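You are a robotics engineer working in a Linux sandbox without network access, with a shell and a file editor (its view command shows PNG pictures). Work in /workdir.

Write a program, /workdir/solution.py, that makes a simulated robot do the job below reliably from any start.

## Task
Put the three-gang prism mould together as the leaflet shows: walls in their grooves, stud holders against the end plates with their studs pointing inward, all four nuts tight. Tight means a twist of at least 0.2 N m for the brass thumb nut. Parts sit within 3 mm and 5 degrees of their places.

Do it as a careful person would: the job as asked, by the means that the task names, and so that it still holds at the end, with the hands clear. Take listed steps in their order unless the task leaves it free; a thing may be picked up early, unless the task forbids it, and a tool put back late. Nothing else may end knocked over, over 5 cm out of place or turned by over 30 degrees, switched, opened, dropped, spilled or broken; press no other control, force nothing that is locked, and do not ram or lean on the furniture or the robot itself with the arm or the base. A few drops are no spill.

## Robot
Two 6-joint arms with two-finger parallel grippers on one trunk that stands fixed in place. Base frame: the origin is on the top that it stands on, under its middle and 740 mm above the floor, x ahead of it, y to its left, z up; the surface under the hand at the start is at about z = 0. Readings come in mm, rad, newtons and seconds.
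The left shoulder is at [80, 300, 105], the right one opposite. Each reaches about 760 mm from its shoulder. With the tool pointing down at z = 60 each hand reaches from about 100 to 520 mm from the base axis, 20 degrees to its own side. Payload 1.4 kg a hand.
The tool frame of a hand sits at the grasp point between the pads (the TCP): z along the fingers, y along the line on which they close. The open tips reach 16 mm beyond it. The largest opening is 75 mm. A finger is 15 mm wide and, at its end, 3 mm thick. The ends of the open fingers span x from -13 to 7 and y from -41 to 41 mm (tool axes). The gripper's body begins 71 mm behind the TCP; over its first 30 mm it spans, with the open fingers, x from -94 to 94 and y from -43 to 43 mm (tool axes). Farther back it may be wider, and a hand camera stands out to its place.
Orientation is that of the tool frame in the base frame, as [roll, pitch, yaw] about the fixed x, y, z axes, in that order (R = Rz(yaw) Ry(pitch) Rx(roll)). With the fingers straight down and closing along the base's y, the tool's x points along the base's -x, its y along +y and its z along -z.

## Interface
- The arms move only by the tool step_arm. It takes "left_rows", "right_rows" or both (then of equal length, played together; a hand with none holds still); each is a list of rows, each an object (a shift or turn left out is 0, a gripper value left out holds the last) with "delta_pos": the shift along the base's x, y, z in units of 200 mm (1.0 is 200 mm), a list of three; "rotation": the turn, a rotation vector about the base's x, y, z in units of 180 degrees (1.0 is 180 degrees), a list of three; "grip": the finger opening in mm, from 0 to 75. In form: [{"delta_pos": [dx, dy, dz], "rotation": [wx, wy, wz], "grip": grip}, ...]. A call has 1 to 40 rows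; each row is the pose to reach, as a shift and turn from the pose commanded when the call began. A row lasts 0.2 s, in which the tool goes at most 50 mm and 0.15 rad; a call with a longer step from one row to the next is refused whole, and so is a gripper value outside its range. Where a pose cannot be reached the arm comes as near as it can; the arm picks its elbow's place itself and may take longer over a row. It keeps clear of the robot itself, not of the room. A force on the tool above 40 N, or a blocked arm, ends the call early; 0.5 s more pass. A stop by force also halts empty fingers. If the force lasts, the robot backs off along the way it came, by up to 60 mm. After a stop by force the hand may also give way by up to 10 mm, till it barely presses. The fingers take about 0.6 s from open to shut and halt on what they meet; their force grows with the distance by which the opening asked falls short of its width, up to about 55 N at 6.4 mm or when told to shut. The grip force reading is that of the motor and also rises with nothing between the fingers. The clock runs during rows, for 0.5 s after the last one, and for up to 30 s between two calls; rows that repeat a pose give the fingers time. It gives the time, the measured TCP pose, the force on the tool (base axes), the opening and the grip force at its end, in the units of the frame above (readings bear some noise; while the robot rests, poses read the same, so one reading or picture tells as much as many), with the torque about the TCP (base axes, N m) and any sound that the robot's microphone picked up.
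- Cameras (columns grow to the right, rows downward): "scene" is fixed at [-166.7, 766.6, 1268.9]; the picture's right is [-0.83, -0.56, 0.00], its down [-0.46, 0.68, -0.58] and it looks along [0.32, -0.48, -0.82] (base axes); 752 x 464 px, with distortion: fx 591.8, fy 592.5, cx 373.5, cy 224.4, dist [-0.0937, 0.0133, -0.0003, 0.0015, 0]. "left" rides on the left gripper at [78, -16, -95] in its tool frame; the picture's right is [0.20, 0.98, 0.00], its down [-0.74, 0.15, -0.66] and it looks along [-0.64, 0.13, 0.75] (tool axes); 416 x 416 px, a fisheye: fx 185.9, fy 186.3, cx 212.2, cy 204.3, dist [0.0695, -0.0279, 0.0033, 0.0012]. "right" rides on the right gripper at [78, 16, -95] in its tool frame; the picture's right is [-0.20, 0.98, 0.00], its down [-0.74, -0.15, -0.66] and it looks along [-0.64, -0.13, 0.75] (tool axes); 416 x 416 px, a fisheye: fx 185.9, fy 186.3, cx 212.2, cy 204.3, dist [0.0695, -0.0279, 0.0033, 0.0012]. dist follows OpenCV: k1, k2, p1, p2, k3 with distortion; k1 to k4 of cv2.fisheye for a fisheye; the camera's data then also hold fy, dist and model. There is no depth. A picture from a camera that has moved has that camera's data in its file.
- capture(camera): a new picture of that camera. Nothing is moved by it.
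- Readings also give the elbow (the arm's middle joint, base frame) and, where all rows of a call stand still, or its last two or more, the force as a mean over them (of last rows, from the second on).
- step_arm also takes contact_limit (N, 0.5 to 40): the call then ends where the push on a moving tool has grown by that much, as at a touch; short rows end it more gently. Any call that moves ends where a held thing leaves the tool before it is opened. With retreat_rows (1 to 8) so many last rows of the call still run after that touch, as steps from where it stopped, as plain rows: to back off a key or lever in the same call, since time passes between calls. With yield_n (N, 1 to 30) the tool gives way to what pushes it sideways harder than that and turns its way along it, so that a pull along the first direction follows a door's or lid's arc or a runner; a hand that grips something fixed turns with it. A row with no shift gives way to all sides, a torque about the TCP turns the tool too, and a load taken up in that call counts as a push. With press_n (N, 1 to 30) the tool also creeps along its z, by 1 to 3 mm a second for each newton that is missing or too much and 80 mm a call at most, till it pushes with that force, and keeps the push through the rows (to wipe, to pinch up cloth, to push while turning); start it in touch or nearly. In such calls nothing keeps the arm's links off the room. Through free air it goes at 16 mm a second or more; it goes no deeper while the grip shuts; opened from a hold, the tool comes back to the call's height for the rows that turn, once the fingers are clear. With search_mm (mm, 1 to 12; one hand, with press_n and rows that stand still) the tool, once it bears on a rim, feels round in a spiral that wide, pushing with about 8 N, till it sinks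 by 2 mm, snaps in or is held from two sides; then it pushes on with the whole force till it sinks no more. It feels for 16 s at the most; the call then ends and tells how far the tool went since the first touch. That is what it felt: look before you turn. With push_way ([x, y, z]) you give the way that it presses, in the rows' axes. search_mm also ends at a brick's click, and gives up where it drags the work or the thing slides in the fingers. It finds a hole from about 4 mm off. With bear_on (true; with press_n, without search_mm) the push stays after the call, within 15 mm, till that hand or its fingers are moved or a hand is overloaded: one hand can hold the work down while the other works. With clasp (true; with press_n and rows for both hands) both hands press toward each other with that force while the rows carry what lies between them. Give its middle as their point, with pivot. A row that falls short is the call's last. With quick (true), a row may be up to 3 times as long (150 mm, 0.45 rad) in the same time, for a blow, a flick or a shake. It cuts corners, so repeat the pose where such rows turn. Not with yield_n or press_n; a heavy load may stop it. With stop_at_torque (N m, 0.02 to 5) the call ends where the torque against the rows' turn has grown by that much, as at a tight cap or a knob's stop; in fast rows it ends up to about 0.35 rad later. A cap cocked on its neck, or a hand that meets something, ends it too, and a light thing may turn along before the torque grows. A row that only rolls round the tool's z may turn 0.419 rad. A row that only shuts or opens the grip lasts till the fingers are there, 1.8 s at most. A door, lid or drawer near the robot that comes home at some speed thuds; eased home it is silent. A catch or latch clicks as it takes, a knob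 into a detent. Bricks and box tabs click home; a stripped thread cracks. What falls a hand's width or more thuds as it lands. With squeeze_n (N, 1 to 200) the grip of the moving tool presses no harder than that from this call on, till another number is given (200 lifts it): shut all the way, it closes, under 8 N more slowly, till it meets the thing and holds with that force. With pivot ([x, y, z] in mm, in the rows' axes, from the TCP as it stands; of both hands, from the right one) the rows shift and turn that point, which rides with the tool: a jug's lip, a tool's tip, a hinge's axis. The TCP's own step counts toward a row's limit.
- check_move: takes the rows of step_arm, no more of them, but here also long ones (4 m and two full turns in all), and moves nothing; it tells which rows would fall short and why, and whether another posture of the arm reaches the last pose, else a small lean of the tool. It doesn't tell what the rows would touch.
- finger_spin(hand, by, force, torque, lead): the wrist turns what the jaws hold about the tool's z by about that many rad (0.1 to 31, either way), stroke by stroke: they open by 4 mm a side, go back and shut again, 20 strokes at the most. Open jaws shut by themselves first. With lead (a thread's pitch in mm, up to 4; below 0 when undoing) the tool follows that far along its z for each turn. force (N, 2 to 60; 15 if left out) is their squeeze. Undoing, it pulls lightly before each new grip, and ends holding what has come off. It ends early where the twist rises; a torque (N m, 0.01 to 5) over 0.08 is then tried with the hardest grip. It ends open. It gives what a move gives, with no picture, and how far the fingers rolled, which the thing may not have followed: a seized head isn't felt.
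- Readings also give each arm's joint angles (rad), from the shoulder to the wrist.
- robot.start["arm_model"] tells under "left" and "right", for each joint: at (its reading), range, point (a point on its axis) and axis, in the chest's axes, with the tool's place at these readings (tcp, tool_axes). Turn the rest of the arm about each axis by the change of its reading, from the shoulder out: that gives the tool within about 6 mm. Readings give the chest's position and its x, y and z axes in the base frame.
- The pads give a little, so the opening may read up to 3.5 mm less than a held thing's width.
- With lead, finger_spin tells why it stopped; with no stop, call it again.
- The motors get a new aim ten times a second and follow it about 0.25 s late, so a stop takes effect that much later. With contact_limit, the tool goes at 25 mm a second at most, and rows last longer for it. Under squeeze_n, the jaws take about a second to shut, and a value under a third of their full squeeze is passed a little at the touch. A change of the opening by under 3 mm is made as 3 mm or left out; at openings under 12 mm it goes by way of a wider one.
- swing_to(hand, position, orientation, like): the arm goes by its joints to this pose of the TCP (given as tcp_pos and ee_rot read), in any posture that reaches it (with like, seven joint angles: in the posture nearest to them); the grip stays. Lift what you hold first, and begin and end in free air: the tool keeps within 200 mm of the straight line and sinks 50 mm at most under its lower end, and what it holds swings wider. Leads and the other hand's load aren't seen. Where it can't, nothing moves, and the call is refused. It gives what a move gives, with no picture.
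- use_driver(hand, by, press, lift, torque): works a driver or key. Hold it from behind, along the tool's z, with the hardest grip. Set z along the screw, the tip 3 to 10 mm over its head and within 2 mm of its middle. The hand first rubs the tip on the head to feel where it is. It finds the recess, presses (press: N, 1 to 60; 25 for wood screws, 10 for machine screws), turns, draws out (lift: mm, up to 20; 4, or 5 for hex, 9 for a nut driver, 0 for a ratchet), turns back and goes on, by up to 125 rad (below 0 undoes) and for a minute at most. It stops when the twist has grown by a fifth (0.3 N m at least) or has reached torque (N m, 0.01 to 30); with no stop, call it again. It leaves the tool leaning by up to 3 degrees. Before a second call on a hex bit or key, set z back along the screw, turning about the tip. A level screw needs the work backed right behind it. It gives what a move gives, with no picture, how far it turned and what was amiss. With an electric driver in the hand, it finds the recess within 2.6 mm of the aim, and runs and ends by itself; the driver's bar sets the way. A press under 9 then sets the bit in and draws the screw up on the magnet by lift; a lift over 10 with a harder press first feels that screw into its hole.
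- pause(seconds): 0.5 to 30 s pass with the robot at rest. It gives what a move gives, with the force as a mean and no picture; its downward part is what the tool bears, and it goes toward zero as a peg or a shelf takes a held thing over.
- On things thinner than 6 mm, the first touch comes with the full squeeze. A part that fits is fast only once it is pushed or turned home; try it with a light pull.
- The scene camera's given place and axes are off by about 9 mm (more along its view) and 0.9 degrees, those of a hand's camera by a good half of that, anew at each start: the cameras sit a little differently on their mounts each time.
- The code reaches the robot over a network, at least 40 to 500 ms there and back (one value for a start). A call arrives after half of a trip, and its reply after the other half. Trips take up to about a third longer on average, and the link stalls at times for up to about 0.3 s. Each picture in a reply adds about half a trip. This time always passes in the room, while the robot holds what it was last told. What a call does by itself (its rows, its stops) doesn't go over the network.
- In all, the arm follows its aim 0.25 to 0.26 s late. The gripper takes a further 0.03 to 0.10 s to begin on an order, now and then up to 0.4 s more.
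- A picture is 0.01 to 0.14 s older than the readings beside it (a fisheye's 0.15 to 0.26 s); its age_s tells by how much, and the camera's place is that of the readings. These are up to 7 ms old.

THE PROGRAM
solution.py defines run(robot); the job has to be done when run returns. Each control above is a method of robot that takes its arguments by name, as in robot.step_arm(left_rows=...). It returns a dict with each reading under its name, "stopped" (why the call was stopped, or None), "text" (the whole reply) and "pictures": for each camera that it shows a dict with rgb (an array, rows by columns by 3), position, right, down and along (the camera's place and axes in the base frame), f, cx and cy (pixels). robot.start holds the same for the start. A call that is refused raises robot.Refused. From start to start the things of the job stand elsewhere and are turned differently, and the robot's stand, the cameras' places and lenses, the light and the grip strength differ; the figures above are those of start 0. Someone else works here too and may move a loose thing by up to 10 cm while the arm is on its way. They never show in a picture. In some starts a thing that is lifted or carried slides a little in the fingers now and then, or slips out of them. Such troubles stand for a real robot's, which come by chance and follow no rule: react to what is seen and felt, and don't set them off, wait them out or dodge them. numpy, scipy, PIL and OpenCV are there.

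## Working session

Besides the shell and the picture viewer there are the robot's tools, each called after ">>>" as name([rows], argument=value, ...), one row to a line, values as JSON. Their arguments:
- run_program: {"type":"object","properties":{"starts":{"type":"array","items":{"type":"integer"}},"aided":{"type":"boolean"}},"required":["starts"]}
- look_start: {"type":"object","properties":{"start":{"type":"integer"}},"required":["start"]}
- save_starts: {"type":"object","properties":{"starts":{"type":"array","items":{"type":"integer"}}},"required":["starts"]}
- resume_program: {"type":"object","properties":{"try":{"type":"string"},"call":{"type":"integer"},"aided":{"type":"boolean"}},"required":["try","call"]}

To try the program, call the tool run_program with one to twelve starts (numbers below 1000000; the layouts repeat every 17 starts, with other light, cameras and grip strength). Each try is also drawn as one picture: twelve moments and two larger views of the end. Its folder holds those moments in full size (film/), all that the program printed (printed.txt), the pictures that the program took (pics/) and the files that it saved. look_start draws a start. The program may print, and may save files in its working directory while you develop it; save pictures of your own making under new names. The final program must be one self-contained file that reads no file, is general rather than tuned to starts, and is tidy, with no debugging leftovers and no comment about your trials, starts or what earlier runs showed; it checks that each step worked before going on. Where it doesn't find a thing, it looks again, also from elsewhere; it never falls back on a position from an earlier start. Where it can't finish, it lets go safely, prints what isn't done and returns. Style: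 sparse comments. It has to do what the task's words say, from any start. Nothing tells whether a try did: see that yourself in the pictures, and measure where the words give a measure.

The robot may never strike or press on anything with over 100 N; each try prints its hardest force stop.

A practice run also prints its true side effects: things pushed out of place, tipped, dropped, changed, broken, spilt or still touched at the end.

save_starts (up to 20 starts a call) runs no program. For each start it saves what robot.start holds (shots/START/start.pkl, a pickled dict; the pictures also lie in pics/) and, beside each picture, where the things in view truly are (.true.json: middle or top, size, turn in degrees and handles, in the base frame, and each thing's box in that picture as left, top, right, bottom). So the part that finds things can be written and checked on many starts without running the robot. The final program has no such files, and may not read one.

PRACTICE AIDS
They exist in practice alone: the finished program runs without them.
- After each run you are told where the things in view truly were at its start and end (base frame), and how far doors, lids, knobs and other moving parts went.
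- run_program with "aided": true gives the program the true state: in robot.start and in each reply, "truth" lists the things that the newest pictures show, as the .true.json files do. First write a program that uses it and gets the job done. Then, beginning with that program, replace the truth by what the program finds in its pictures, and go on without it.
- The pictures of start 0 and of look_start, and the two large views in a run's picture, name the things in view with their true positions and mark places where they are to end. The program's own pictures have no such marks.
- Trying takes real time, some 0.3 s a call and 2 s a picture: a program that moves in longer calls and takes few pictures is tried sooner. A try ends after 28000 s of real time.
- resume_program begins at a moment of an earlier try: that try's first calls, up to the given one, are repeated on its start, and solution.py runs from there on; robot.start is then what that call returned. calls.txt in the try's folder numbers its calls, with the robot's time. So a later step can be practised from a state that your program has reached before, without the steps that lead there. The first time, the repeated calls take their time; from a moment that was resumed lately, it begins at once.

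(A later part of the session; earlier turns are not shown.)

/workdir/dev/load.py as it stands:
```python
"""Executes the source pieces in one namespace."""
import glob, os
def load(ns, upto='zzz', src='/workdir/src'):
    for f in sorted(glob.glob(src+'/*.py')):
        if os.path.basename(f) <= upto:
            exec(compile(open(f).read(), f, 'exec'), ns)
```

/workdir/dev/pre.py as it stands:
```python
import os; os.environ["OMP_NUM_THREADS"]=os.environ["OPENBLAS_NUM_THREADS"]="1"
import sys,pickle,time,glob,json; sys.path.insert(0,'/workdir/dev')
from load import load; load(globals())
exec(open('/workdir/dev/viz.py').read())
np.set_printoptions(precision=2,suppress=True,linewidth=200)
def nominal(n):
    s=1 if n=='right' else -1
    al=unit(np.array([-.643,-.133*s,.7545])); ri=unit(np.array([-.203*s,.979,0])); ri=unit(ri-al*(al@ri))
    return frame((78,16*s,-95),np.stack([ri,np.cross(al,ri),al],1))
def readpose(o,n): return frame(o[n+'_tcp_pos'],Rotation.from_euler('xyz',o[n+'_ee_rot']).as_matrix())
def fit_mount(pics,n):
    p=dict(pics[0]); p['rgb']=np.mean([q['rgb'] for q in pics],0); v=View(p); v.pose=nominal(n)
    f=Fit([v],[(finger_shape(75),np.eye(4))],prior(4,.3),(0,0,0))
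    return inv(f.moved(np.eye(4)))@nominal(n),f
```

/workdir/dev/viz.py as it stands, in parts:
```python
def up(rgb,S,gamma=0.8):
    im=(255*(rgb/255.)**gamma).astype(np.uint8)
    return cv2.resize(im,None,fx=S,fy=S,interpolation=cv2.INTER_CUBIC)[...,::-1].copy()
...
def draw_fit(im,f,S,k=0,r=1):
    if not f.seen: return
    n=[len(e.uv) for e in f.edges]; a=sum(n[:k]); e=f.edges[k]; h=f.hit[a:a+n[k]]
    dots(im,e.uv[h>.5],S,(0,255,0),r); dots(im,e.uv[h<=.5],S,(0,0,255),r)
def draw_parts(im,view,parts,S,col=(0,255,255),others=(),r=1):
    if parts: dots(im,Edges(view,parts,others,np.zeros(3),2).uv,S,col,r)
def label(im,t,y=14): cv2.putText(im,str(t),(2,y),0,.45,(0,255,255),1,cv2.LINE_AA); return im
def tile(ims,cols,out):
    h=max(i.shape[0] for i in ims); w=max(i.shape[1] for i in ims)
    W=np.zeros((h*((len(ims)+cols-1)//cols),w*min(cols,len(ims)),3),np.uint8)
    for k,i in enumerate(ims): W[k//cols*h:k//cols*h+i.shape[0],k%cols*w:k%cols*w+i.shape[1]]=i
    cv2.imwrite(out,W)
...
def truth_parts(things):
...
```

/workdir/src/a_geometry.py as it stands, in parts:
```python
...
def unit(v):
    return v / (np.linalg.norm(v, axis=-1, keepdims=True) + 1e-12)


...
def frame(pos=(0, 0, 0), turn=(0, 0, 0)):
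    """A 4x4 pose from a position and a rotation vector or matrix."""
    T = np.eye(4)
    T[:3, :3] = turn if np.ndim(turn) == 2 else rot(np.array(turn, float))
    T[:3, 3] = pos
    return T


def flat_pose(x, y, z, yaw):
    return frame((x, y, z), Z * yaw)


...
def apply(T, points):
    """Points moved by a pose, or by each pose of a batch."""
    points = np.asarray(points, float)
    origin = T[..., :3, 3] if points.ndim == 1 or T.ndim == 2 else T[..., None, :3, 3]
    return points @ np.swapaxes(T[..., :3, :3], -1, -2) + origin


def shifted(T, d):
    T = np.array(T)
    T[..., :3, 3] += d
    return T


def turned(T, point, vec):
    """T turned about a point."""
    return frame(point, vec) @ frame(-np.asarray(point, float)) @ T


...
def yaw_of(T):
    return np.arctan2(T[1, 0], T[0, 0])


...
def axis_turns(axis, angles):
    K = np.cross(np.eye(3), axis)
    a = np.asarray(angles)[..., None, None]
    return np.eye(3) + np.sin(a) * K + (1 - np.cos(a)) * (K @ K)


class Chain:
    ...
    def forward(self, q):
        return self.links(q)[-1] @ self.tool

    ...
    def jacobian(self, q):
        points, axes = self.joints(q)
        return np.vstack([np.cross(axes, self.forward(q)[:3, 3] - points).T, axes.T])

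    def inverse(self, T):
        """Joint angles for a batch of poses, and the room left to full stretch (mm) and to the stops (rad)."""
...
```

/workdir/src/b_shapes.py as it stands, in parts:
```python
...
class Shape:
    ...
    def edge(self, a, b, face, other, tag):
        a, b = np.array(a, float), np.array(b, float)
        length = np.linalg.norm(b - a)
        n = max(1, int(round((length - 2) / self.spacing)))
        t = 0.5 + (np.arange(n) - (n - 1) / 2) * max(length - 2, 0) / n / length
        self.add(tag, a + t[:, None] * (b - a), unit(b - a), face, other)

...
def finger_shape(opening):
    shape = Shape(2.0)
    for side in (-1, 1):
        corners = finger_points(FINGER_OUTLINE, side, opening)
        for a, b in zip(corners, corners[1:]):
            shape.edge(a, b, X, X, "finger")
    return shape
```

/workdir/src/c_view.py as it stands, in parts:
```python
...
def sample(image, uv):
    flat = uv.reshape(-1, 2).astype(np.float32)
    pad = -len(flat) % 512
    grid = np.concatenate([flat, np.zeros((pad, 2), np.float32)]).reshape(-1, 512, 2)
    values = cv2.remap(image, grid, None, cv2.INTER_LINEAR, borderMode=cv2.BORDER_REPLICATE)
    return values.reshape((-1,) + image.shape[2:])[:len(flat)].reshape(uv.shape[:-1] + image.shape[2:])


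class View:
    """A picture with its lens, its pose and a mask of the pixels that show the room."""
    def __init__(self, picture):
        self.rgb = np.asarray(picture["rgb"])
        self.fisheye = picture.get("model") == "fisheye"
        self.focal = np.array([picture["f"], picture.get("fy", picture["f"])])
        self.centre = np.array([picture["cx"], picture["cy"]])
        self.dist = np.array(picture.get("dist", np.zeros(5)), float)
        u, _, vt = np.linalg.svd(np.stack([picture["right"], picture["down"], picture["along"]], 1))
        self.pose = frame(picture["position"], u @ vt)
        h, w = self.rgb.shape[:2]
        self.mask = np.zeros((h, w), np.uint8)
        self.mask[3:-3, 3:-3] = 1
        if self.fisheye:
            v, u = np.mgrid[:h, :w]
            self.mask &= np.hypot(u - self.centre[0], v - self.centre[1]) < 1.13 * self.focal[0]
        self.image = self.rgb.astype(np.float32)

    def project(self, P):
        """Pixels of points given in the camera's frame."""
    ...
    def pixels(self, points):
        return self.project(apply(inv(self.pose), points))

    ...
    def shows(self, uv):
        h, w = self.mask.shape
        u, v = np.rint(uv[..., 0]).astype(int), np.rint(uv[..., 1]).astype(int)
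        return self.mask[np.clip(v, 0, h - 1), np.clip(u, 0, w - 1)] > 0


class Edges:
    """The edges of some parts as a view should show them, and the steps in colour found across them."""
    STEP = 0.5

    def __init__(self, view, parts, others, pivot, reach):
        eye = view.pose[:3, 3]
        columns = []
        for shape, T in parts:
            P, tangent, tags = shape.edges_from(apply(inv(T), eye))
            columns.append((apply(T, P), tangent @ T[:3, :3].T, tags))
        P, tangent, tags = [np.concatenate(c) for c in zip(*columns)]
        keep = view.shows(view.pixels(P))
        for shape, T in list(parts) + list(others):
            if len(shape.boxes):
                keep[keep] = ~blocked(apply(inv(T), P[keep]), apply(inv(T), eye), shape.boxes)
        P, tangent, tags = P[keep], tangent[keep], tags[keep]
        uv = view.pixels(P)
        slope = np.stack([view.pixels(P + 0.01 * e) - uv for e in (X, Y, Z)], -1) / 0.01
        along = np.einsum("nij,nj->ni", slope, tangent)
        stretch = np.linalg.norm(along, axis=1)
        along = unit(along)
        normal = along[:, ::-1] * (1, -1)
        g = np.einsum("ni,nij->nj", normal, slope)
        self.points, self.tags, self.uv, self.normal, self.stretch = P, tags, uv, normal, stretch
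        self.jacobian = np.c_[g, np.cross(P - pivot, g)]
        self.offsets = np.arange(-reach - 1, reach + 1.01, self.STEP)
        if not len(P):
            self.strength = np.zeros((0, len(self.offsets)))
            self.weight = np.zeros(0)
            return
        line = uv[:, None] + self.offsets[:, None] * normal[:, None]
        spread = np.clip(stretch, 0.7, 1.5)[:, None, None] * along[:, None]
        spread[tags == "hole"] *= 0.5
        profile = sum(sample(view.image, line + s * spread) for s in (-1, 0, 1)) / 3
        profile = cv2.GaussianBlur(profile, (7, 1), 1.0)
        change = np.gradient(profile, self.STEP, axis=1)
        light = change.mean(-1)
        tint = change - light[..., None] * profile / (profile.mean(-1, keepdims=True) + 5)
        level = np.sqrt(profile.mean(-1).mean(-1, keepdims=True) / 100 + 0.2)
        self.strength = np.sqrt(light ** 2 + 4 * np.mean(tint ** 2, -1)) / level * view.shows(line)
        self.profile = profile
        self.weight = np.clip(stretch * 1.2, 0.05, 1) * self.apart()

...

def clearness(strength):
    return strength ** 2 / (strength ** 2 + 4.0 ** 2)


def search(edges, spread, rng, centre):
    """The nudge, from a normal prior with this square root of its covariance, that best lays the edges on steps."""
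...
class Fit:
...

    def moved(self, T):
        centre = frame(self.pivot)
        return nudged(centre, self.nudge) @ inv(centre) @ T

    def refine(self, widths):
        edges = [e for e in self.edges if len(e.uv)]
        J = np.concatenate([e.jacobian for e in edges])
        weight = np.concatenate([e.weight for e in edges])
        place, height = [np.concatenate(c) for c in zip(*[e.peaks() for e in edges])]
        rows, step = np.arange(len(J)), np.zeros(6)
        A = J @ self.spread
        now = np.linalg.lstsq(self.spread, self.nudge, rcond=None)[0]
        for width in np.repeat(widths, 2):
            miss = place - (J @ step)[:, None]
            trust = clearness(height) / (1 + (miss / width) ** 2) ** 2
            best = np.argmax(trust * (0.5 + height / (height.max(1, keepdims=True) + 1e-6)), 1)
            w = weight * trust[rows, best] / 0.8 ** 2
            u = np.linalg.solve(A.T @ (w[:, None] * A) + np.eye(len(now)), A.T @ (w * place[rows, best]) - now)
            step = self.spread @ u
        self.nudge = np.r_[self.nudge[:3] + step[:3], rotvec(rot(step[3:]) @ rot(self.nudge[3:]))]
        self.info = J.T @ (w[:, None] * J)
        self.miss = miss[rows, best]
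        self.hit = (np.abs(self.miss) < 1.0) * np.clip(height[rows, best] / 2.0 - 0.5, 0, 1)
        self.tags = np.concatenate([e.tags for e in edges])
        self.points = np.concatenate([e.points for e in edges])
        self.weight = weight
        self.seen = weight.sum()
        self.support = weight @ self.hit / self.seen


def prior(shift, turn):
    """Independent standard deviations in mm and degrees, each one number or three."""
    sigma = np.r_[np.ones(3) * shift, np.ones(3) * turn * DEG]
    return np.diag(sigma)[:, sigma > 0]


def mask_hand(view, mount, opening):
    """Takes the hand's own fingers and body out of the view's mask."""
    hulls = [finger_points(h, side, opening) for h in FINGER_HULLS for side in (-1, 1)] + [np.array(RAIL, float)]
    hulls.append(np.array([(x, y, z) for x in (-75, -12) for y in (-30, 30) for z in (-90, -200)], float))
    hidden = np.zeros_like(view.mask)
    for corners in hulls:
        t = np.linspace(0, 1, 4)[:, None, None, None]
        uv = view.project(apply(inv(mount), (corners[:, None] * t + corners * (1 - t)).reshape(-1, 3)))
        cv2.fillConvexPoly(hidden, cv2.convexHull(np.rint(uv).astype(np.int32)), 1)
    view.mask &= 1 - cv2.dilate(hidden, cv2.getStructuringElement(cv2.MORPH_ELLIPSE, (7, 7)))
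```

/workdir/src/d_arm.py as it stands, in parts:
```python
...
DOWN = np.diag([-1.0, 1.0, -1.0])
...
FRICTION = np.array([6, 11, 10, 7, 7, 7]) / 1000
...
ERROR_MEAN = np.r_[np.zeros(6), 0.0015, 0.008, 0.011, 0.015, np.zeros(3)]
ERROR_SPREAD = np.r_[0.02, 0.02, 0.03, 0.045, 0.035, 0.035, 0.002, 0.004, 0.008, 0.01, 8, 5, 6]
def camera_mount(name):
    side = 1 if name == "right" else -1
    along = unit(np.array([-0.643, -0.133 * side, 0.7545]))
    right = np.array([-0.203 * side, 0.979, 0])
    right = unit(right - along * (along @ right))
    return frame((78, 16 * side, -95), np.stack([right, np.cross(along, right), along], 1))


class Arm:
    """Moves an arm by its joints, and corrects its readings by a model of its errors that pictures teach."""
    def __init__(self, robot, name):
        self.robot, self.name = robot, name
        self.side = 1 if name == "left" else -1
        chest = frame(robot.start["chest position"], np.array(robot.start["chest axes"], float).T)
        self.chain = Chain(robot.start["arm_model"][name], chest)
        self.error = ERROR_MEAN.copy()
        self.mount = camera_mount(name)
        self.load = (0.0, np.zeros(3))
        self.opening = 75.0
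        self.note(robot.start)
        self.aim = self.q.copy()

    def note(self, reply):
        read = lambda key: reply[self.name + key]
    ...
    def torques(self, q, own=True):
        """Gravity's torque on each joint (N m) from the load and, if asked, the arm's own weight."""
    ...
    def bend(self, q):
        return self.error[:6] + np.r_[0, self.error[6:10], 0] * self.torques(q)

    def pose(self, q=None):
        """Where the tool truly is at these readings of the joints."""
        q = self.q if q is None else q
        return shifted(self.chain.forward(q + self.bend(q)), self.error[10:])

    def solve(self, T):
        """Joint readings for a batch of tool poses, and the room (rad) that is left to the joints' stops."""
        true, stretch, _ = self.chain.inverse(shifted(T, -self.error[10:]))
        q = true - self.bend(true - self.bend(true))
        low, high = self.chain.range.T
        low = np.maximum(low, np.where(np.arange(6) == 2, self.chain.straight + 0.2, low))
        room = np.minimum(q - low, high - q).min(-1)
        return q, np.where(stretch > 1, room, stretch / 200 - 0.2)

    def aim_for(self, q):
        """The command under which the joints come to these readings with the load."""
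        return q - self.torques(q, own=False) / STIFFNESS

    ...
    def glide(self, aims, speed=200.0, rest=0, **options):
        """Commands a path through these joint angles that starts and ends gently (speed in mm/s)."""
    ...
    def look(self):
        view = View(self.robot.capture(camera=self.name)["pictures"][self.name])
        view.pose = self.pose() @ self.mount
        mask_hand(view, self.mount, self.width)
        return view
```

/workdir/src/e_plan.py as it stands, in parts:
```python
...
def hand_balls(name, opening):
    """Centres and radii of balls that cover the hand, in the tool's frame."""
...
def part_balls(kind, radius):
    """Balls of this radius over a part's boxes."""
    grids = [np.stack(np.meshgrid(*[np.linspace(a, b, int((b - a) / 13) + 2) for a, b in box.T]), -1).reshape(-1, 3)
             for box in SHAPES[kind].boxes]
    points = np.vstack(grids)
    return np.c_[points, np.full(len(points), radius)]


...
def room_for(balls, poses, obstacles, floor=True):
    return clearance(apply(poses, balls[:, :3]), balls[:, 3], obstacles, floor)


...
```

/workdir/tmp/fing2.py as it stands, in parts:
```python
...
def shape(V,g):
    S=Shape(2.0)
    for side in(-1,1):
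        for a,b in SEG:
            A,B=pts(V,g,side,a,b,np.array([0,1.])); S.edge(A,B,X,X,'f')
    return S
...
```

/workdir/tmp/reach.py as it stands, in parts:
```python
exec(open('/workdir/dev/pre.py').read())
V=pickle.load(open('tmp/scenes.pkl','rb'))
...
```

```bash
cd /workdir; python3 - <<'E'
p='src/c_view.py'; s=open(p).read()
s=s.replace('''        self.image = self.rgb.astype(np.float32)
''','''        self.image = self.rgb.astype(np.float32)
        self.fields = {}
''')
s=s.replace('''        return self.mask[np.clip(v, 0, h - 1), np.clip(u, 0, w - 1)] > 0
''','''        return self.mask[np.clip(v, 0, h - 1), np.clip(u, 0, w - 1)] > 0

    def field(self, blur):
        """Thinned edges as vectors at twice their angle, spread by a blur."""
        if not self.fields:
            image = cv2.GaussianBlur(self.image, (0, 0), 0.8)
            gx, gy = [steps(cv2.Sobel(image, -1, dx, 1 - dx, scale=1 / 8), image) for dx in (1, 0)]
            xx, xy, yy = np.sum(gx * gx, -1), np.sum(gx * gy, -1), np.sum(gy * gy, -1)
            level = cv2.blur(image.mean(-1), (9, 9)) / 100 + 0.2
            strength, angle = np.sqrt(np.hypot(xx - yy, 2 * xy) / level), np.arctan2(2 * xy, xx - yy)
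            grid = np.stack(np.meshgrid(*[np.arange(n, dtype=np.float32) for n in strength.shape[::-1]]), -1)
            across = np.stack([np.cos(angle / 2), np.sin(angle / 2)], -1)
            ridge = np.maximum(*[cv2.remap(strength, grid + s * across, None, cv2.INTER_LINEAR) for s in (-1, 1)]) <= strength
            self.fields[0] = (clearness(strength) * ridge * self.mask)[..., None] * np.stack([np.cos(angle), np.sin(angle)], -1)
        if blur not in self.fields:
            self.fields[blur] = cv2.GaussianBlur(self.fields[0], (0, 0), blur) * (2.5 * blur)
        return self.fields[blur]

    def match(self, blur, uv, normal):
        """How well the picture shows edges with these normals at these pixels: about 1 on a clear edge."""
        found = sample(self.field(blur), uv)
        return np.minimum(found[..., 0] * (normal[..., 0] ** 2 - normal[..., 1] ** 2) + found[..., 1] * 2 * normal[..., 0] * normal[..., 1], 1)


def steps(change, colour):
    """A change of colour, weighted so that a change of tint counts more than one of light."""
    light = change.mean(-1, keepdims=True)
    return np.concatenate([light, 1.15 * (change - light * colour / (colour.mean(-1, keepdims=True) + 5))], -1)


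def clearness(strength):
    return strength ** 2 / (strength ** 2 + 4.0 ** 2)
''')
s=s.replace('''    def __init__(self, view, parts, others, pivot, reach):
        eye''','''    def __init__(self, view, parts, others, pivot):
        eye''')
s=s.replace('''        self.points, self.tags, self.uv, self.normal, self.stretch = P, tags, uv, normal, stretch
        self.jacobian = np.c_[g, np.cross(P - pivot, g)]
        self.offsets = np.arange(-reach - 1, reach + 1.01, self.STEP)
''','''        self.view, self.points, self.tags, self.uv, self.normal, self.stretch = view, P, tags, uv, normal, stretch
        self.motion = np.concatenate([slope, np.cross((P - pivot)[:, None], slope)], -1)
        self.jacobian = np.einsum("ni,nij->nj", normal, self.motion)
        self.offsets = np.arange(-5, 5.01, self.STEP)
''').replace('''        g = np.einsum("ni,nij->nj", normal, slope)
''','')
s=s.replace('''        change = np.gradient(profile, self.STEP, axis=1)
        light = change.mean(-1)
        tint = change - light[..., None] * profile / (profile.mean(-1, keepdims=True) + 5)
        level = np.sqrt(profile.mean(-1).mean(-1, keepdims=True) / 100 + 0.2)
        self.strength = np.sqrt(light ** 2 + 4 * np.mean(tint ** 2, -1)) / level * view.shows(line)
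        self.profile = profile
''','''        change = steps(np.gradient(profile, self.STEP, axis=1), profile)
        level = np.sqrt(profile.mean(-1).mean(-1, keepdims=True) / 100 + 0.2)
        self.strength = np.linalg.norm(change, axis=-1) / level * view.shows(line)
''')
a=s.index('def clearness(strength):\n    return strength ** 2 / (strength ** 2 + 4.0 ** 2)\n\n\ndef search'); b=s.index('    def moved(self, T):')
s=s[:a]+'''def search(edges, spread, rng):
    """Distinct nudges from a normal prior, best first, that lay the edges on those of their pictures."""
    n = spread.shape[1]
    total = sum(e.weight.sum() for e in edges)
    picks = [(e, rng.choice(len(e.uv), 1 + int(160 * e.weight.sum() / total), p=e.weight / e.weight.sum())) for e in edges if len(e.uv)]
    J = np.concatenate([e.jacobian[i] for e, i in picks]) @ spread
    metric = J.T @ J / len(J)

    def score(tries, blur):
        found = [e.view.match(blur, e.uv[i] + (tries @ (e.motion[i] @ spread).reshape(-1, n).T).reshape(len(tries), -1, 2), e.normal[i])
                 for e, i in picks]
        return np.concatenate(found, 1).mean(1) - 0.005 * np.sum(tries * tries, 1)

    size = np.sqrt(np.trace(metric))
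    blurs = [b for b in (6.0, 3.5, 2.0) if b < size / 2.2] + [1.2, 1.2, 1.2]
    kept = rng.normal(size=(int(np.clip(150 * size, 400, 2500)), n)) * 1.2
    kept = kept[np.argsort(-score(kept, blurs[0]))[:40]]
    for blur, count in zip(blurs, np.geomspace(36, 12, len(blurs)).astype(int)):
        stride = np.linalg.cholesky(np.linalg.inv(metric * n / (1.3 * blur) ** 2 + 3 * np.eye(n)))
        tries = kept[:, None] + (rng.normal(size=(len(kept), 24, n)) * np.linspace(0, 1.5, 24)[:, None]) @ stride.T
        scores = score(tries.reshape(-1, n), blur).reshape(len(kept), -1)
        kept = tries[np.arange(len(kept)), scores.argmax(1)][np.argsort(-scores.max(1))[:count]]
    distinct = []
    for u in kept:
        if all((u - v) @ metric @ (u - v) > 1.0 for v in distinct):
            distinct.append(u)
    return [spread @ u for u in distinct]


class Fit:
    """Moves parts as one body, within a prior given as a 6 x n square root of a covariance, onto a picture's edges."""

    def __init__(self, views, parts, spread, pivot, others=(), seek=3):
        self.pivot, self.spread = np.array(pivot, float), spread
        self.look = lambda: [Edges(v, [(s, self.moved(T)) for s, T in parts], others, self.pivot + self.nudge[:3]) for v in views]
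        self.nudge = np.zeros(6)
        self.support = self.seen = 0.0
        self.merit = -1.0
        self.info = np.zeros((6, 6))
        self.edges = self.look()
        if sum(len(e.uv) for e in self.edges) < 8:
            return
        best = dict(vars(self))
        for self.nudge in search(self.edges, spread, np.random.default_rng(0))[:seek] if seek else [self.nudge]:
            if self.settle() and self.merit > best["merit"]:
                best = dict(vars(self))
            if best["support"] > 0.9:
                break
        vars(self).update(best)

    def settle(self):
        for widths in ((1.6, 1.3, 1.1), (1.0, 0.8, 0.7)):
            self.edges = self.look()
            if sum(len(e.uv) for e in self.edges) < 8:
                return False
            self.refine(widths)
        return True

'''+s[b:]
s=s.replace('''        self.support = weight @ self.hit / self.seen
''','''        self.support = weight @ self.hit / self.seen
        self.merit = weight @ (self.hit * clearness(height[rows, best]) * (1 - self.miss ** 2 / 2)) / self.seen - 0.005 * u_total @ u_total
''').replace("0.005 * u_total @ u_total","0.005 * np.sum((now + u) ** 2)")
s=s.replace('''def mask_hand(''','''def about(spread, pivot, other):
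    """A prior about one pivot as one about another."""
    return np.vstack([spread[:3] + np.cross(spread[3:].T, np.subtract(other, pivot)).T, spread[3:]])


def joined(*spreads):
    """The prior of the sum of independent nudges."""
    values, vectors = np.linalg.eigh(sum(s @ s.T for s in spreads))
    return (vectors * np.sqrt(np.maximum(values, 0)))[:, values > 1e-10]


def mask_hand(''')
open(p,'w').write(s)
p='dev/viz.py'; s=open(p).read()
s=s.replace("np.zeros(3),2)","np.zeros(3))"); open(p,'w').write(s)
p='dev/pre.py'; s=open(p).read()
s=s.replace("prior(4,.3),(0,0,0))","prior(4.5,.3),(0,0,0),seek=6)"); open(p,'w').write(s)
E
cat > tmp/t1.py <<'E'
exec(open('/workdir/dev/pre.py').read())
cv2.setNumThreads(1)
d=pickle.load(open('runs/005_start5/log.pkl','rb'))
caps=[e for e in d['log'] if e['kind']=='cap']
P=truth_parts(d['start']['truth']); get=lambda k:[T for kk,T,t in P if kk==k]
mounts={n:fit_mount([e['pic'] for e in caps if e['cam']==n],n)[0] for n in('left','right')}
def mk(i):
    e=caps[i]; n=e['cam']; v=View(e['pic']); tool=v.pose@inv(nominal(n)); v.pose=tool@mounts[n]; mask_hand(v,mounts[n],75); return v,tool
E=min(get('end'),key=lambda T:-T[0,3]); rng=np.random.default_rng(1)
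for i,k,T in [(0,'end',E),(1,'end',E),(2,'end',E),(3,'end',E),(4,'wall',max(get('wall'), key=lambda T: T[0, 3])),(16,'holder',min(get('holder'), key=lambda T: T[0, 3])),(17,'holder',min(get('holder'), key=lambda T: T[0, 3])),(11,'base',get('base')[0]),(7,'base',get('base')[0]),(18,'bar',max(get('bar'), key=lambda T: T[1, 3]))]:
    v,tool=mk(i); f=Fit([v],[(SHAPES[k],T)],prior(6,2),tool[:3,3],seek=8); T0=f.moved(T); t0=time.time(); o=[]
    for _ in range(20):
        T1=turned(shifted(T0,rng.normal(size=3)*4),tool[:3,3],rng.normal(size=3)*1*DEG)
        g=Fit([v],[(SHAPES[k],T1)],prior(4,1),tool[:3,3]); e=g.edges[0]
        o.append(np.abs(v.pixels(apply(T0@inv(g.moved(T1)),e.points))-e.uv).max() if len(e.uv) else 99)
    print(i,k,round(f.support,2),round(f.merit,2),np.sort(o).round(1)[::-1][:12],round((time.time()-t0)/20,3))
for s in (0,2,5,8):
    D=pickle.load(open(f'runs/004_start{s}/log.pkl','rb'))
    for n in ('left','right'):
        ls=[l['pic'] for l in D['log'] if l['kind']=='cap' and l['cam']==n and l['tag']=='view']
        print(s,n,[ (f.nudge[:3].round(1).tolist(),round(f.support,2)) for f in [fit_mount(x,n)[1] for x in (ls,ls[:3],ls[3:6],[D['start']['pictures'][n]])]])
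E
python3 tmp/t1.py | sed 's/np.float64//g'
```

```text
0 end 0.83 0.7 [3.  2.6 2.6 2.5 2.5 2.4 2.3 1.9 0.9 0.7 0.6 0.6] 0.027
1 end 0.84 0.72 [3.9 2.8 2.3 2.1 2.1 1.8 1.6 1.1 1.1 1.1 1.  1. ] 0.029
2 end 0.93 0.75 [1.3 1.  0.8 0.8 0.8 0.8 0.5 0.5 0.4 0.4 0.4 0.4] 0.026
3 end 0.9 0.71 [0.8 0.7 0.7 0.6 0.6 0.6 0.6 0.5 0.5 0.4 0.4 0.3] 0.032
4 wall 0.98 0.77 [10.4  8.5  7.4  7.2  7.   6.8  3.5  1.2  0.9  0.8  0.7  0.6] 0.027
16 holder 0.87 0.72 [7.3 5.  2.8 2.4 2.2 2.1 2.1 0.9 0.6 0.4 0.4 0.4] 0.028
17 holder 0.88 0.67 [3.3 3.2 2.9 1.5 1.3 1.3 1.2 1.2 1.1 1.1 0.9 0.8] 0.028
11 base 0.88 0.65 [1.1 0.8 0.7 0.6 0.5 0.5 0.5 0.4 0.3 0.2 0.2 0.2] 0.053
7 base 0.92 0.71 [0.9 0.6 0.5 0.4 0.4 0.4 0.3 0.3 0.3 0.2 0.2 0.2] 0.031
18 bar 0.96 0.88 [1.9 1.4 1.  0.9 0.9 0.8 0.8 0.7 0.7 0.7 0.6 0.6] 0.024
0 left [([0.4, -3.7, -11.8], (1.0)), ([0.3, -3.7, -11.8], (1.0)), ([0.4, -3.7, -11.7], (1.0)), ([0.4, -3.7, -11.6], (0.99))]
0 right [([-2.4, 4.6, 3.0], (1.0)), ([-2.5, 4.6, 3.1], (1.0)), ([-2.5, 4.6, 3.0], (1.0)), ([-2.4, 4.6, 3.1], (0.99))]
2 left [([0.9, 1.0, -9.0], (1.0)), ([0.9, 1.0, -9.0], (1.0)), ([0.9, 1.0, -9.0], (1.0)), ([1.0, 1.0, -8.9], (0.98))]
2 right [([4.8, -5.6, -5.6], (1.0)), ([4.8, -5.6, -5.6], (1.0)), ([4.8, -5.6, -5.6], (0.99)), ([4.8, -5.7, -5.4], (1.0))]
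5 left [([2.3, 1.7, -3.0], (1.0)), ([2.3, 1.8, -2.9], (1.0)), ([2.3, 1.8, -3.0], (0.99)), ([2.3, 1.8, -2.9], (0.99))]
5 right [([-3.9, -1.0, 1.0], (1.0)), ([-3.9, -1.1, 1.0], (1.0)), ([-3.9, -1.0, 0.9], (1.0)), ([-3.8, -1.1, 1.2], (0.99))]
8 left [([-6.6, -0.3, -1.1], (1.0)), ([-6.6, -0.3, -1.0], (1.0)), ([-6.5, -0.2, -0.9], (1.0)), ([-6.6, -0.3, -0.9], (1.0))]
8 right [([8.5, 3.4, 1.3], (0.46)), ([4.9, 4.6, 7.4], (0.52)), ([10.8, 2.7, -2.2], (0.64)), ([7.1, 3.9, 3.9], (0.52))]
```

```bash
cd /workdir; cat > tmp/t2.py <<'E'
exec(open('/workdir/dev/pre.py').read())
ims=[]
for s in range(17):
  st=pickle.load(open(f'shots/{s}/start.pkl','rb'))
  for n in ('left','right'):
    p=st['pictures'][n]; m,f=fit_mount([p],n); print(s,n,f.nudge[:3],f.nudge[3:]/DEG,round(f.support,2),st[n+'_gripper_width'])
    if f.support<.9 or s==0:
        im=up(p['rgb'],2); draw_fit(im,f,2); v=View(p); v.pose=nominal(n); draw_parts(im,v,[(finger_shape(75),np.eye(4))],2); ims.append(label(im[250:750],(s,n)))
tile(ims[:6],2,'tmp/a.png')
E
python3 tmp/t2.py
```

```text
0 left [  0.41  -3.69 -11.56] [ 0.01 -0.04 -0.04] 0.99 75.0
0 right [-2.37  4.58  3.07] [0.14 0.01 0.  ] 0.99 75.0
1 left [-2.88 -2.74  7.27] [-0.24  0.06  0.07] 0.98 75.0
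1 right [-2.78 -5.21  2.47] [ 0.27  0.21 -0.17] 0.96 75.0
2 left [ 0.99  1.01 -8.9 ] [-0.2  -0.23  0.  ] 0.98 75.0
2 right [ 4.77 -5.67 -5.39] [-0.06 -0.24  0.09] 1.0 75.0
3 left [-2.55 -0.89  2.13] [ 0.01  0.07 -0.03] 0.98 74.9
3 right [-2.64  3.67  0.91] [ 0.46  0.16 -0.14] 0.98 74.9
4 left [ 4.19  0.44 -1.78] [ 0.01 -0.23  0.04] 0.99 75.1
4 right [ 4.64 -2.26  3.53] [-0.13  0.1   0.04] 0.98 75.1
5 left [ 2.33  1.77 -2.87] [-0.24  0.16  0.1 ] 0.99 74.9
5 right [-3.84 -1.08  1.22] [ 0.42 -0.25 -0.16] 0.99 74.9
6 left [3.12 6.88 7.7 ] [-0.06  0.02  0.06] 1.0 74.9
6 right [-3.17  0.48  1.63] [-0.01  0.11  0.  ] 0.99 74.9
7 left [ 0.27 -0.01  0.43] [-0.04  0.08  0.08] 0.99 74.9
7 right [4.79 1.66 0.9 ] [-0.14 -0.01  0.13] 0.97 74.9
8 left [-6.55 -0.29 -0.9 ] [0.05 0.03 0.14] 1.0 75.0
8 right [7.12 3.92 3.92] [-0.1   0.01  0.15] 0.52 75.0
9 left [ 0.03 -2.07  1.66] [ 0.25  0.05 -0.05] 1.0 74.9
9 right [ 3.52 -2.22 -5.16] [-0.23  0.2   0.28] 0.99 74.9
10 left [-6.01 -4.71  4.6 ] [0.01 0.02 0.16] 1.0 75.0
10 right [ 4.04 -0.3   2.08] [ 0.45  0.29 -0.24] 0.99 75.0
11 left [-1.51  4.91  3.67] [ 0.02 -0.08 -0.16] 1.0 75.0
11 right [4.81 4.02 1.84] [-0.03 -0.08 -0.11] 0.99 75.0
12 left [2.15 0.91 0.49] [ 0.1  -0.02 -0.07] 1.0 75.0
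12 right [ 3.97 -3.72 -0.22] [ 0.1  -0.02  0.  ] 0.99 75.0
13 left [-1.18  1.46  6.92] [ 0.35  0.15 -0.02] 1.0 75.1
13 right [-0.94 -3.01 -0.56] [0.21 0.17 0.01] 0.99 75.1
14 left [-2.71  2.9   4.62] [-0.17 -0.11  0.02] 1.0 74.9
14 right [-2.41  0.57  4.65] [-0.27 -0.13  0.27] 0.99 74.9
15 left [ 3.96  2.49 -7.61] [-0.14  0.07  0.15] 0.99 75.1
15 right [ 4.03 -2.13 -2.26] [ 0.06 -0.07  0.08] 0.99 75.1
16 left [ 3.12  0.54 -4.45] [ 0.1  0.1 -0.2] 0.99 75.0
16 right [-4.55  0.54  1.62] [-0.1  -0.17  0.22] 1.0 75.0
```

View /workdir/tmp/a.png

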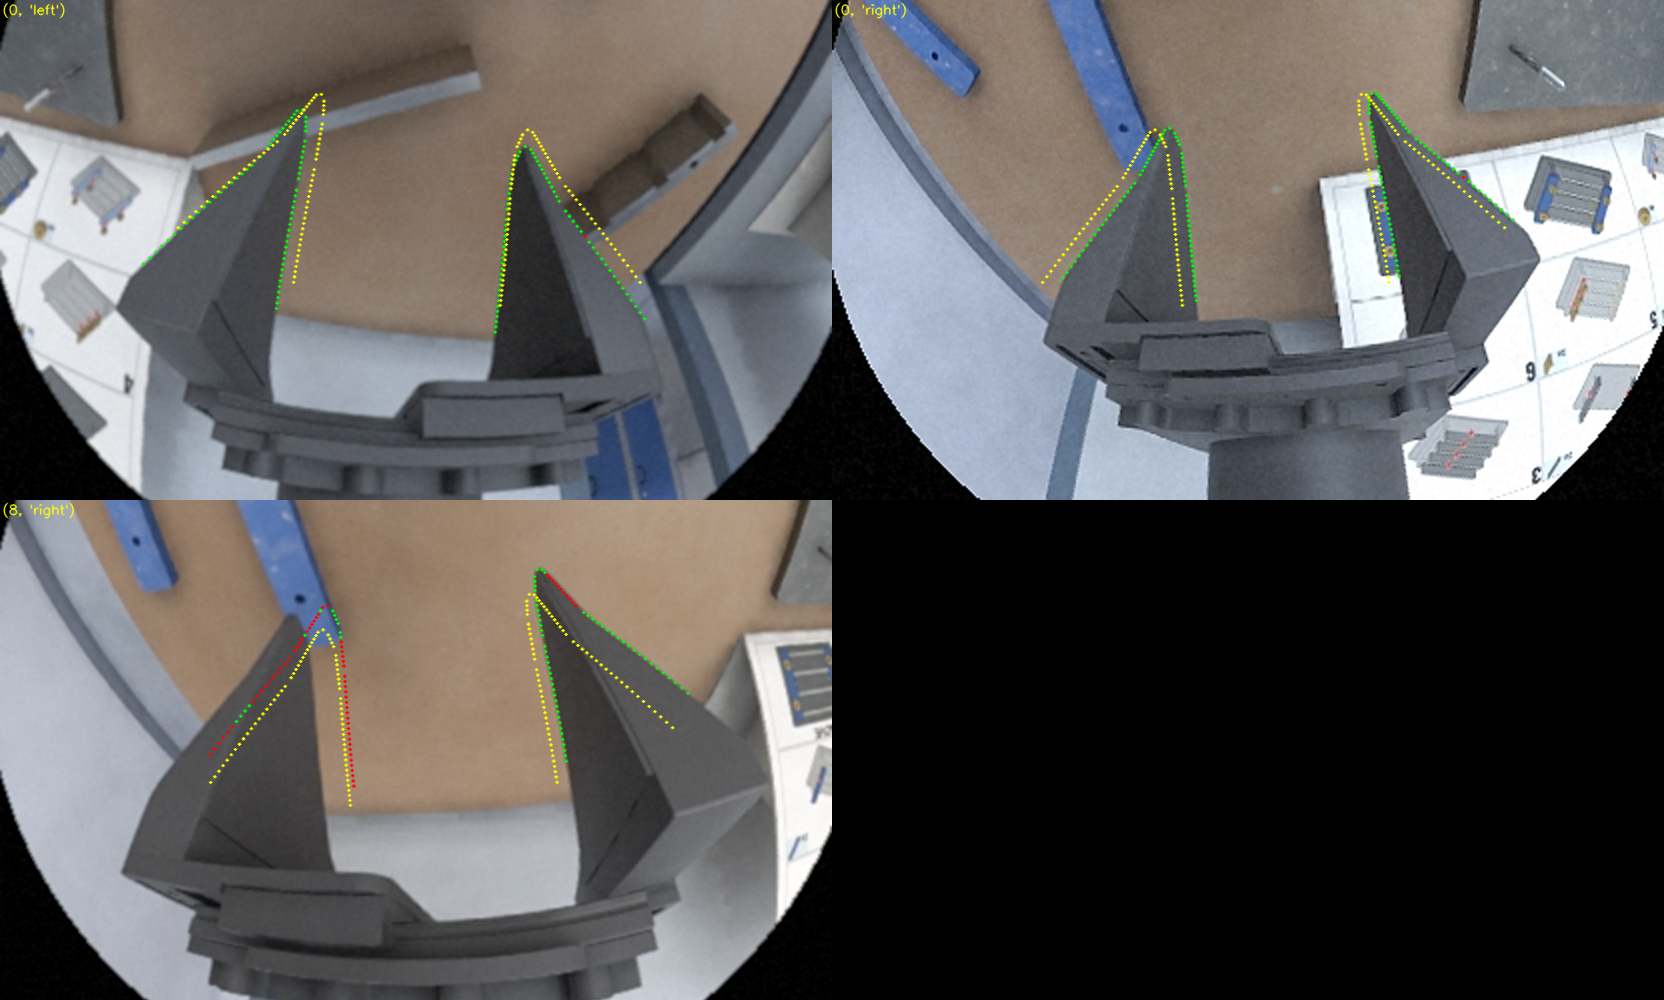

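```bash
cd /workdir; cat > src/f_bench.py <<'E'


# ---------------------------------------------------------------- the bench: what stands where, and how to get about

class Trouble(Exception):
    """A step did not work out."""


class Part:
    def __init__(self, kind, pose):
        self.kind, self.pose, self.shape = kind, pose, SHAPES[kind]
        self.seat = None


POSTS = np.array([[(-45, -45, 0), (45, 45, 900)]] + [box for y in (-300, 300) for box in (
    [(20, y - 45, 0), (110, y + 45, 150)], [(22, y - 102, 0), (98, y + 102, 20)])], float)
ARM_SLACK = prior((2, 2, 1.5), 0.6)


class Bench:
    def __init__(self, robot):
        self.robot = robot
        self.arms = [Arm(robot, "left"), Arm(robot, "right")]
        self.parts = []
        self.base = None
        self.sightings = []
        self.rng = np.random.default_rng(0)

    def obstacles(self, *skip):
        return [(POSTS, np.eye(4))] + [(p.shape.boxes, p.pose) for p in self.parts if p not in skip]

    def scenery(self, *skip):
        return [(p.shape, p.pose) for p in self.parts if p not in skip]

    def mould(self):
        return [self.base] + [p for p in self.parts if p.seat is not None]

    def balls(self, arm):
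        balls = hand_balls(arm.name, arm.opening)
        if arm.part:
            held = part_balls(arm.part.kind, 0)
            balls = np.vstack([balls, np.c_[apply(arm.held, held[:, :3]), held[:, 3]]])
        return balls

    def raised(self, arm, q, height):
        """A posture with the tool straight above where it is, or else with the arm lifted from the shoulder."""
        T = arm.pose(q)
        rise = max(0.0, height - T[2, 3])
        up, room = arm.solve(shifted(T, Z * rise))
        return up if room > 0.05 else q - np.eye(6)[1] * rise / arm.chain.jacobian(q)[2, 1] * -1

    def travel(self, arm, goal, speed=200.0):
        """Takes the hand to these joint readings on a way that keeps clear of everything."""
        for other in self.arms:
            if other is not arm and not other.parked:
                self.park(other)
        self.route(arm, goal, speed)

    def route(self, arm, goal, speed=200.0):
        start, balls, obstacles = arm.q, self.balls(arm), self.obstacles(arm.part)
        ways = [[start, goal]]
        for pull in (0, 0.5, 1):
            for height in (100, 130, 170) if pull == 0 else (130,):
                ups = [self.raised(arm, q, height) for q in (start, goal)]
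                pulled = [q + pull * (arm.home - q) * (0, 1, 1, 1, 0, 0) for q in ups]
                ways.append([start, ups[0]] + (pulled if pull else []) + [ups[1], goal])
        ends = room_for(balls, arm.pose(np.array([start, goal])), obstacles)
        best = (-np.inf, None)
        for way in ways:
            path = np.vstack([np.linspace(a, b, 2 + int(np.abs(b - a).max() / 0.04)) for a, b in zip(way, way[1:])])
            poses = arm.pose(path)
            away = [np.linalg.norm(apply(poses, balls[::9, :3]) - apply(poses[i], balls[::9, :3]), axis=-1).max(-1) for i in (0, -1)]
            need = np.minimum(18, np.minimum(*[end - 1.5 + 0.15 * d for end, d in zip(ends, away)]))
            spare = (room_for(balls, poses, obstacles) - need).min()
            best = max(best, (spare, way), key=lambda entry: entry[0])
            if spare > 0:
                break
        log("route", arm.name, len(best[1]), best[0])  # dbg
        if best[0] < -10:
            raise Trouble("no free way for the %s hand" % arm.name)
        arm.parked = False
        way = [q for q, before in zip(best[1][1:], best[1]) if np.abs(q - before).max() > 1e-3]
        for q in way:
            lead = FRICTION * np.sign(q - arm.q) * (np.abs(q - arm.q) > 0.002)
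            if not arm.glide(arm.aim_for(q) + lead, speed, rest=int(q is way[-1])):
                raise Trouble("the %s arm was stopped on its way" % arm.name)

    def park(self, arm):
        self.route(arm, arm.home)
        arm.parked = True

    def viewpoints(self, arm, target, distances, count=400, margin=25):
        """Random postures, clear of everything, in which the hand's camera has the target well in view."""
        rng, foot = self.rng, arm.chain.point[0]
        heading = np.arctan2(*(target - foot)[1::-1])
        R = (axis_turns(Z, heading) @ axis_turns(Y, rng.uniform(-0.75, 0.2, count)) @ axis_turns(X, rng.normal(0, 0.2, count))
             @ axis_turns(Z, rng.uniform(-1.8, 1.8, count)) @ DOWN)
        ray = unit(np.c_[rng.normal(0, 0.15, count), rng.uniform(-0.75, -0.2, count), np.ones(count)])
        sight = apply(arm.mount, ray * rng.uniform(*distances, (count, 1)))
        tools = np.tile(np.eye(4), (count, 1, 1))
        tools[:, :3, :3], tools[:, :3, 3] = R, target - (R @ sight[..., None])[..., 0]
        q, room = arm.solve(tools)
        good = np.flatnonzero(room > 0.12)
        if len(good):
            good = good[room_for(self.balls(arm), tools[good], self.obstacles(arm.part)) >= margin]
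        return q[good], tools[good]

    # ------------------------------------------------------------ calibration

    def find_mount(self, arm):
        """Where the camera sits on the hand, from the outline of the open fingers."""
        nominal = camera_mount(arm.name)
        view = View(self.robot.capture(camera=arm.name)["pictures"][arm.name])
        view.pose = nominal
        spread = joined(prior(3.5, 0.3), np.r_[6 * nominal[:3, 2], 0, 0, 0][:, None])
        for widen in (1, 2):
            fit = Fit([view], [(finger_shape(arm.width), np.eye(4))], spread * np.repeat((widen, 1), 3)[:, None], (0, 0, 0), seek=8)
            log("mount", arm.name, fit.nudge[:3], fit.support)  # dbg
            if fit.support > 0.85:
                arm.mount = inv(fit.moved(np.eye(4))) @ nominal
                return True
        return False

    def sight_base(self, arm, spread):
        view, tool = arm.look(), arm.pose()
        fit = Fit([view], [(self.base.shape, self.base.pose)], spread, tool[:3, 3], self.scenery(self.base), seek=5)
        show("calib", view, fit)  # dbg
        if fit.support > 0.7 and fit.seen > 50:
            slack = arm.chain.jacobian(arm.q) * (0.0015, 0.0015, 0.002, 0.004, 0.004, 0.004)
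            noise = 3 * np.linalg.inv(fit.info + np.linalg.inv(4 * spread @ spread.T)) + slack @ slack.T + prior(0.3, 0.1) ** 2
            self.sightings.append((arm, arm.q, inv(fit.moved(self.base.pose)) @ tool, np.linalg.inv(np.linalg.cholesky(noise))))
            self.adjust()

    def adjust(self):
        """The arms' errors and the base plate's place that best explain all sightings of the plate."""
        spread = np.r_[ERROR_SPREAD, ERROR_SPREAD, 30, 30, 0.1]
        mean = np.r_[ERROR_MEAN, ERROR_MEAN, self.base.pose[:2, 3], yaw_of(self.base.pose)]
        state = np.r_[self.arms[0].error, self.arms[1].error, mean[26:]]
        for _ in range(3):
            rows, misses = [np.diag(1 / spread)], [(mean - state) / spread]
            for arm, q, tool, whiten in self.sightings:
                T = self.base.pose @ tool
                miss = whiten @ gap(arm.pose(q), T)
                slope = np.zeros((6, 29))
                first = 13 * self.arms.index(arm)
                slope[:, first:first + 13] = arm.error_slope(q)
                slope[:, 26:] = -about(np.eye(6)[:, [0, 1, 5]], self.base.pose[:3, 3], T[:3, 3])
                trust = 1 / np.sqrt(1 + miss @ miss / 30) if len(self.sightings) > 3 else 1
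                rows.append(trust * whiten @ slope)
                misses.append(trust * miss)
            state = state + np.linalg.lstsq(np.vstack(rows) * spread, np.concatenate(misses), rcond=None)[0] * spread
            self.arms[0].error, self.arms[1].error = state[:13], state[13:26]
            self.base.pose = flat_pose(state[26], state[27], 0, state[28])
        log("adjust", np.array([np.linalg.norm(m) for m in misses[1:]]).round(1))  # dbg

    def calibrate(self, arm, wanted=8):
        """Looks at the base plate from postures that tell most about the arm's errors."""
        known = np.eye(13)
        for attempt in range(2 * wanted):
            done = sum(s[0] is arm for s in self.sightings)
            if done >= wanted:
                break
            postures = self.viewpoints(arm, self.base.pose[:3, 3], (190, 300), margin=29)[0][:60]
            if not len(postures):
                continue
            slopes = [np.linalg.solve(prior(1, 0.3), arm.error_slope(q)) * ERROR_SPREAD for q in postures]
            gain = [np.linalg.slogdet(known + s.T @ s)[1] - 0.3 * np.abs(q - arm.q).max() for q, s in zip(postures, slopes)]
            best = int(np.argmax(gain))
            known += slopes[best].T @ slopes[best]
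            self.travel(arm, postures[best])
            self.sight_base(arm, prior(10, 2.5) if done == 0 else prior(6, 1.8) if done < 3 else prior(3, 1))
        log("error", arm.name, arm.error[:10] * 1000, arm.error[10:], self.base.pose[:2, 3], yaw_of(self.base.pose) / DEG)  # dbg
        if sum(s[0] is arm for s in self.sightings) < wanted / 2:
            raise Trouble("the %s hand's camera does not make out the base plate" % arm.name)
E
python3 - <<'E'
p='/workdir/src/d_arm.py'; s=open(p).read()
s=s.replace('''        self.load = (0.0, np.zeros(3))
        self.opening = 75.0
''','''        self.load = (0.0, np.zeros(3))
        self.part = self.held = None
        self.opening = 75.0
        self.home = self.chain.inverse(frame((270, self.side * 400, 190), rot(Z * self.side * 0.44) @ rot(-0.25 * Y) @ DOWN))[0]
        self.parked = True
''')
s=s.replace('''    def solve(self, T):''','''    def error_slope(self, q):
        J = self.chain.jacobian(q + self.bend(q))
        return np.hstack([J, (J * self.torques(q))[:, 1:5], np.eye(6)[:, :3]])

    def solve(self, T):''')
open(p,'w').write(s)
p='/workdir/src/f_bench.py'; s=open(p).read()
s=s.replace("q - np.eye(6)[1] * rise / arm.chain.jacobian(q)[2, 1] * -1","q + np.eye(6)[1] * rise / arm.chain.jacobian(q)[2, 1]")
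open(p,'w').write(s)
E
cat > dev/hooks.py <<'E'
# development hooks: logging, annotated pictures, checkpoints
import os, pickle, time, re
cv2.setNumThreads(1)
np.set_printoptions(precision=2, suppress=True, linewidth=200, legacy='1.25')
DEV = dict(calls=0, t=0.0, n=0, t0=time.time(), trace=[])
def fmt(a): return '%.2f' % a if isinstance(a, (float, np.floating)) else str(a)
def log(*a): print('[%d %.0fs]' % (DEV['calls'], DEV['t']), *map(fmt, a), flush=True)
def pack(view):
    d = {k: v for k, v in vars(view).items() if k not in ('image', 'fields', 'rgb', 'mask', 'cache')}
    d['rgb'] = cv2.imencode('.png', view.rgb)[1]; d['mask'] = cv2.imencode('.png', view.mask)[1]; return d
def unpack(d):
    v = View.__new__(View); vars(v).update(d); v.rgb = cv2.imdecode(d['rgb'], 1); v.mask = cv2.imdecode(d['mask'], 0)
    v.image = v.rgb.astype(np.float32); v.fields = {}; v.cache = {}; return v
def show(tag, view, *fits, parts=(), **extra):
    os.makedirs('dbg', exist_ok=True); DEV['n'] += 1
    name = 'dbg/%04d_%s' % (DEV['calls'], tag.replace(' ', '_'))
    while os.path.exists(name + '.jpg'): name += '+'
    im = up(view.rgb, 2)
    for f in fits:
        for k, e in enumerate(f.edges):
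            if e.view is view: draw_fit(im, f, 2, k)
    draw_parts(im, view, list(parts), 2)
    label(im, name[4:] + ' ' + ' '.join('%.2f/%d' % (f.support, f.seen) for f in fits))
    cv2.imwrite(name + '.jpg', im, [cv2.IMWRITE_JPEG_QUALITY, 88])
    pickle.dump(dict(view=pack(view), fits=[dict(f.args, nudge=f.nudge) for f in fits], **extra), open(name + '.pkl', 'wb'))
_fit_init = Fit.__init__
def _init(self, views, parts, spread, pivot, others=(), **kw):
    _fit_init(self, views, parts, spread, pivot, others, **kw)
    name = lambda s: next((k for k, v in SHAPES.items() if v is s), None)
    self.args = dict(parts=[(name(s), T) for s, T in parts], spread=spread, pivot=pivot, others=[(name(s), T) for s, T in others], kw=kw)
Fit.__init__ = _init
class Spy:
    def __init__(s, robot): s._r = robot; s.start = robot.start; s.Refused = robot.Refused
    def __getattr__(s, k):
        f = getattr(s._r, k)
        def call(**kw):
            o = f(**kw); DEV['calls'] += 1; DEV['t'] = o.get('t', DEV['t'])
            if o.get('truth'): DEV['truth'] = o['truth']
            if o.get('stopped'): log('STOPPED', o['stopped'])
            extra = [l for l in o.get('text', '').split('\n') if l and not re.match(r'(t:|left_|right_|chest |left joints|right joints|truth|picture|\[image)', l)]
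            if extra and k != 'capture': log('TEXT', ' | '.join(extra)[:600])
            return o
        return call
def checkpoint(job):
    r = job.robot; job.robot = None
    for a in job.arms: a.robot = None
    import copy
    state = dict(calls=DEV['calls'], arms=[{k: v for k, v in vars(a).items() if k not in ('chain', 'part', 'reply')} for a in job.arms],
                 holds=[job.parts.index(a.part) if a.part else None for a in job.arms],
                 parts=[{k: v for k, v in vars(p).items() if k != 'shape'} for p in job.parts],
                 model=DEV['model'], rest={k: v for k, v in vars(job).items() if k not in ('robot', 'arms', 'parts', 'base', 'sightings', 'views')})
    os.makedirs('ckpt', exist_ok=True); pickle.dump(state, open('ckpt/%d.pkl' % DEV['calls'], 'wb'))
    job.robot = r
    for a in job.arms: a.robot = r
    log('CHECKPOINT', DEV['calls'])
def restore(cls, robot, path):
    st = pickle.load(open(path, 'rb')); robot.start = dict(robot.start, **st['model']); DEV['model'] = st['model']
    job = cls(robot); DEV['calls'] = st['calls']; vars(job).update(st['rest'])
    for d in st['parts']:
        p = Part(d['kind'], d['pose']); vars(p).update(d); job.parts.append(p)
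    job.base = [p for p in job.parts if p.kind == 'base'][0]
    for a, d, h in zip(job.arms, st['arms'], st['holds']):
        vars(a).update(d); a.robot = robot; a.part = None if h is None else job.parts[h]
    return job
def remember(robot): DEV['model'] = {k: v for k, v in robot.start.items() if k not in ('pictures', 'truth', 'text')}
def truth_world(job, things):
    for k, T, t in truth_parts(things):
        if k == 'base' and T[1, 0] < 0: T = T @ frame(turn=Z * np.pi)
        job.parts.append(Part(k, T))
    job.base = [p for p in job.parts if p.kind == 'base'][0]
    job.parts.append(Part('leaflet', job.base.pose @ frame((0, -125, 0), Z * np.pi) @ frame(turn=X * 60 * DEG) @ frame((0, 150, 0))))
E
cat > solution.py <<'E'
exec(open('/workdir/dev/pre.py').read())
exec(open('/workdir/dev/hooks.py').read())

def run(robot):
    robot = Spy(robot); remember(robot)
    b = Bench(robot); truth_world(b, robot.start['truth'])
    for a in b.arms: b.find_mount(a)
    a = b.arms[0]
    for j, sgn in ((3, 1), (5, 1), (5, -1)):
        for m in (0.1, 0.05, 0.02, 0.0, -0.02):
            q = a.q.copy(); q[j] = a.chain.range[j][int(sgn > 0)] - sgn * m
            d = gap(a.chain.forward(a.aim), a.chain.forward(q))
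            log(j, sgn, m); robot.check_move(left_rows=[dict(delta_pos=list(d[:3]/200), rotation=list(d[3:]/np.pi))])
    for a in b.arms: b.park(a)
    for a in b.arms[::-1]: b.calibrate(a)
    b.park(b.arms[0])
    checkpoint(b)
    log(time.time() - DEV['t0'], time.process_time())
E
python3 -c "
exec(open('solution.py').read())"
```

```text
(no output)
```

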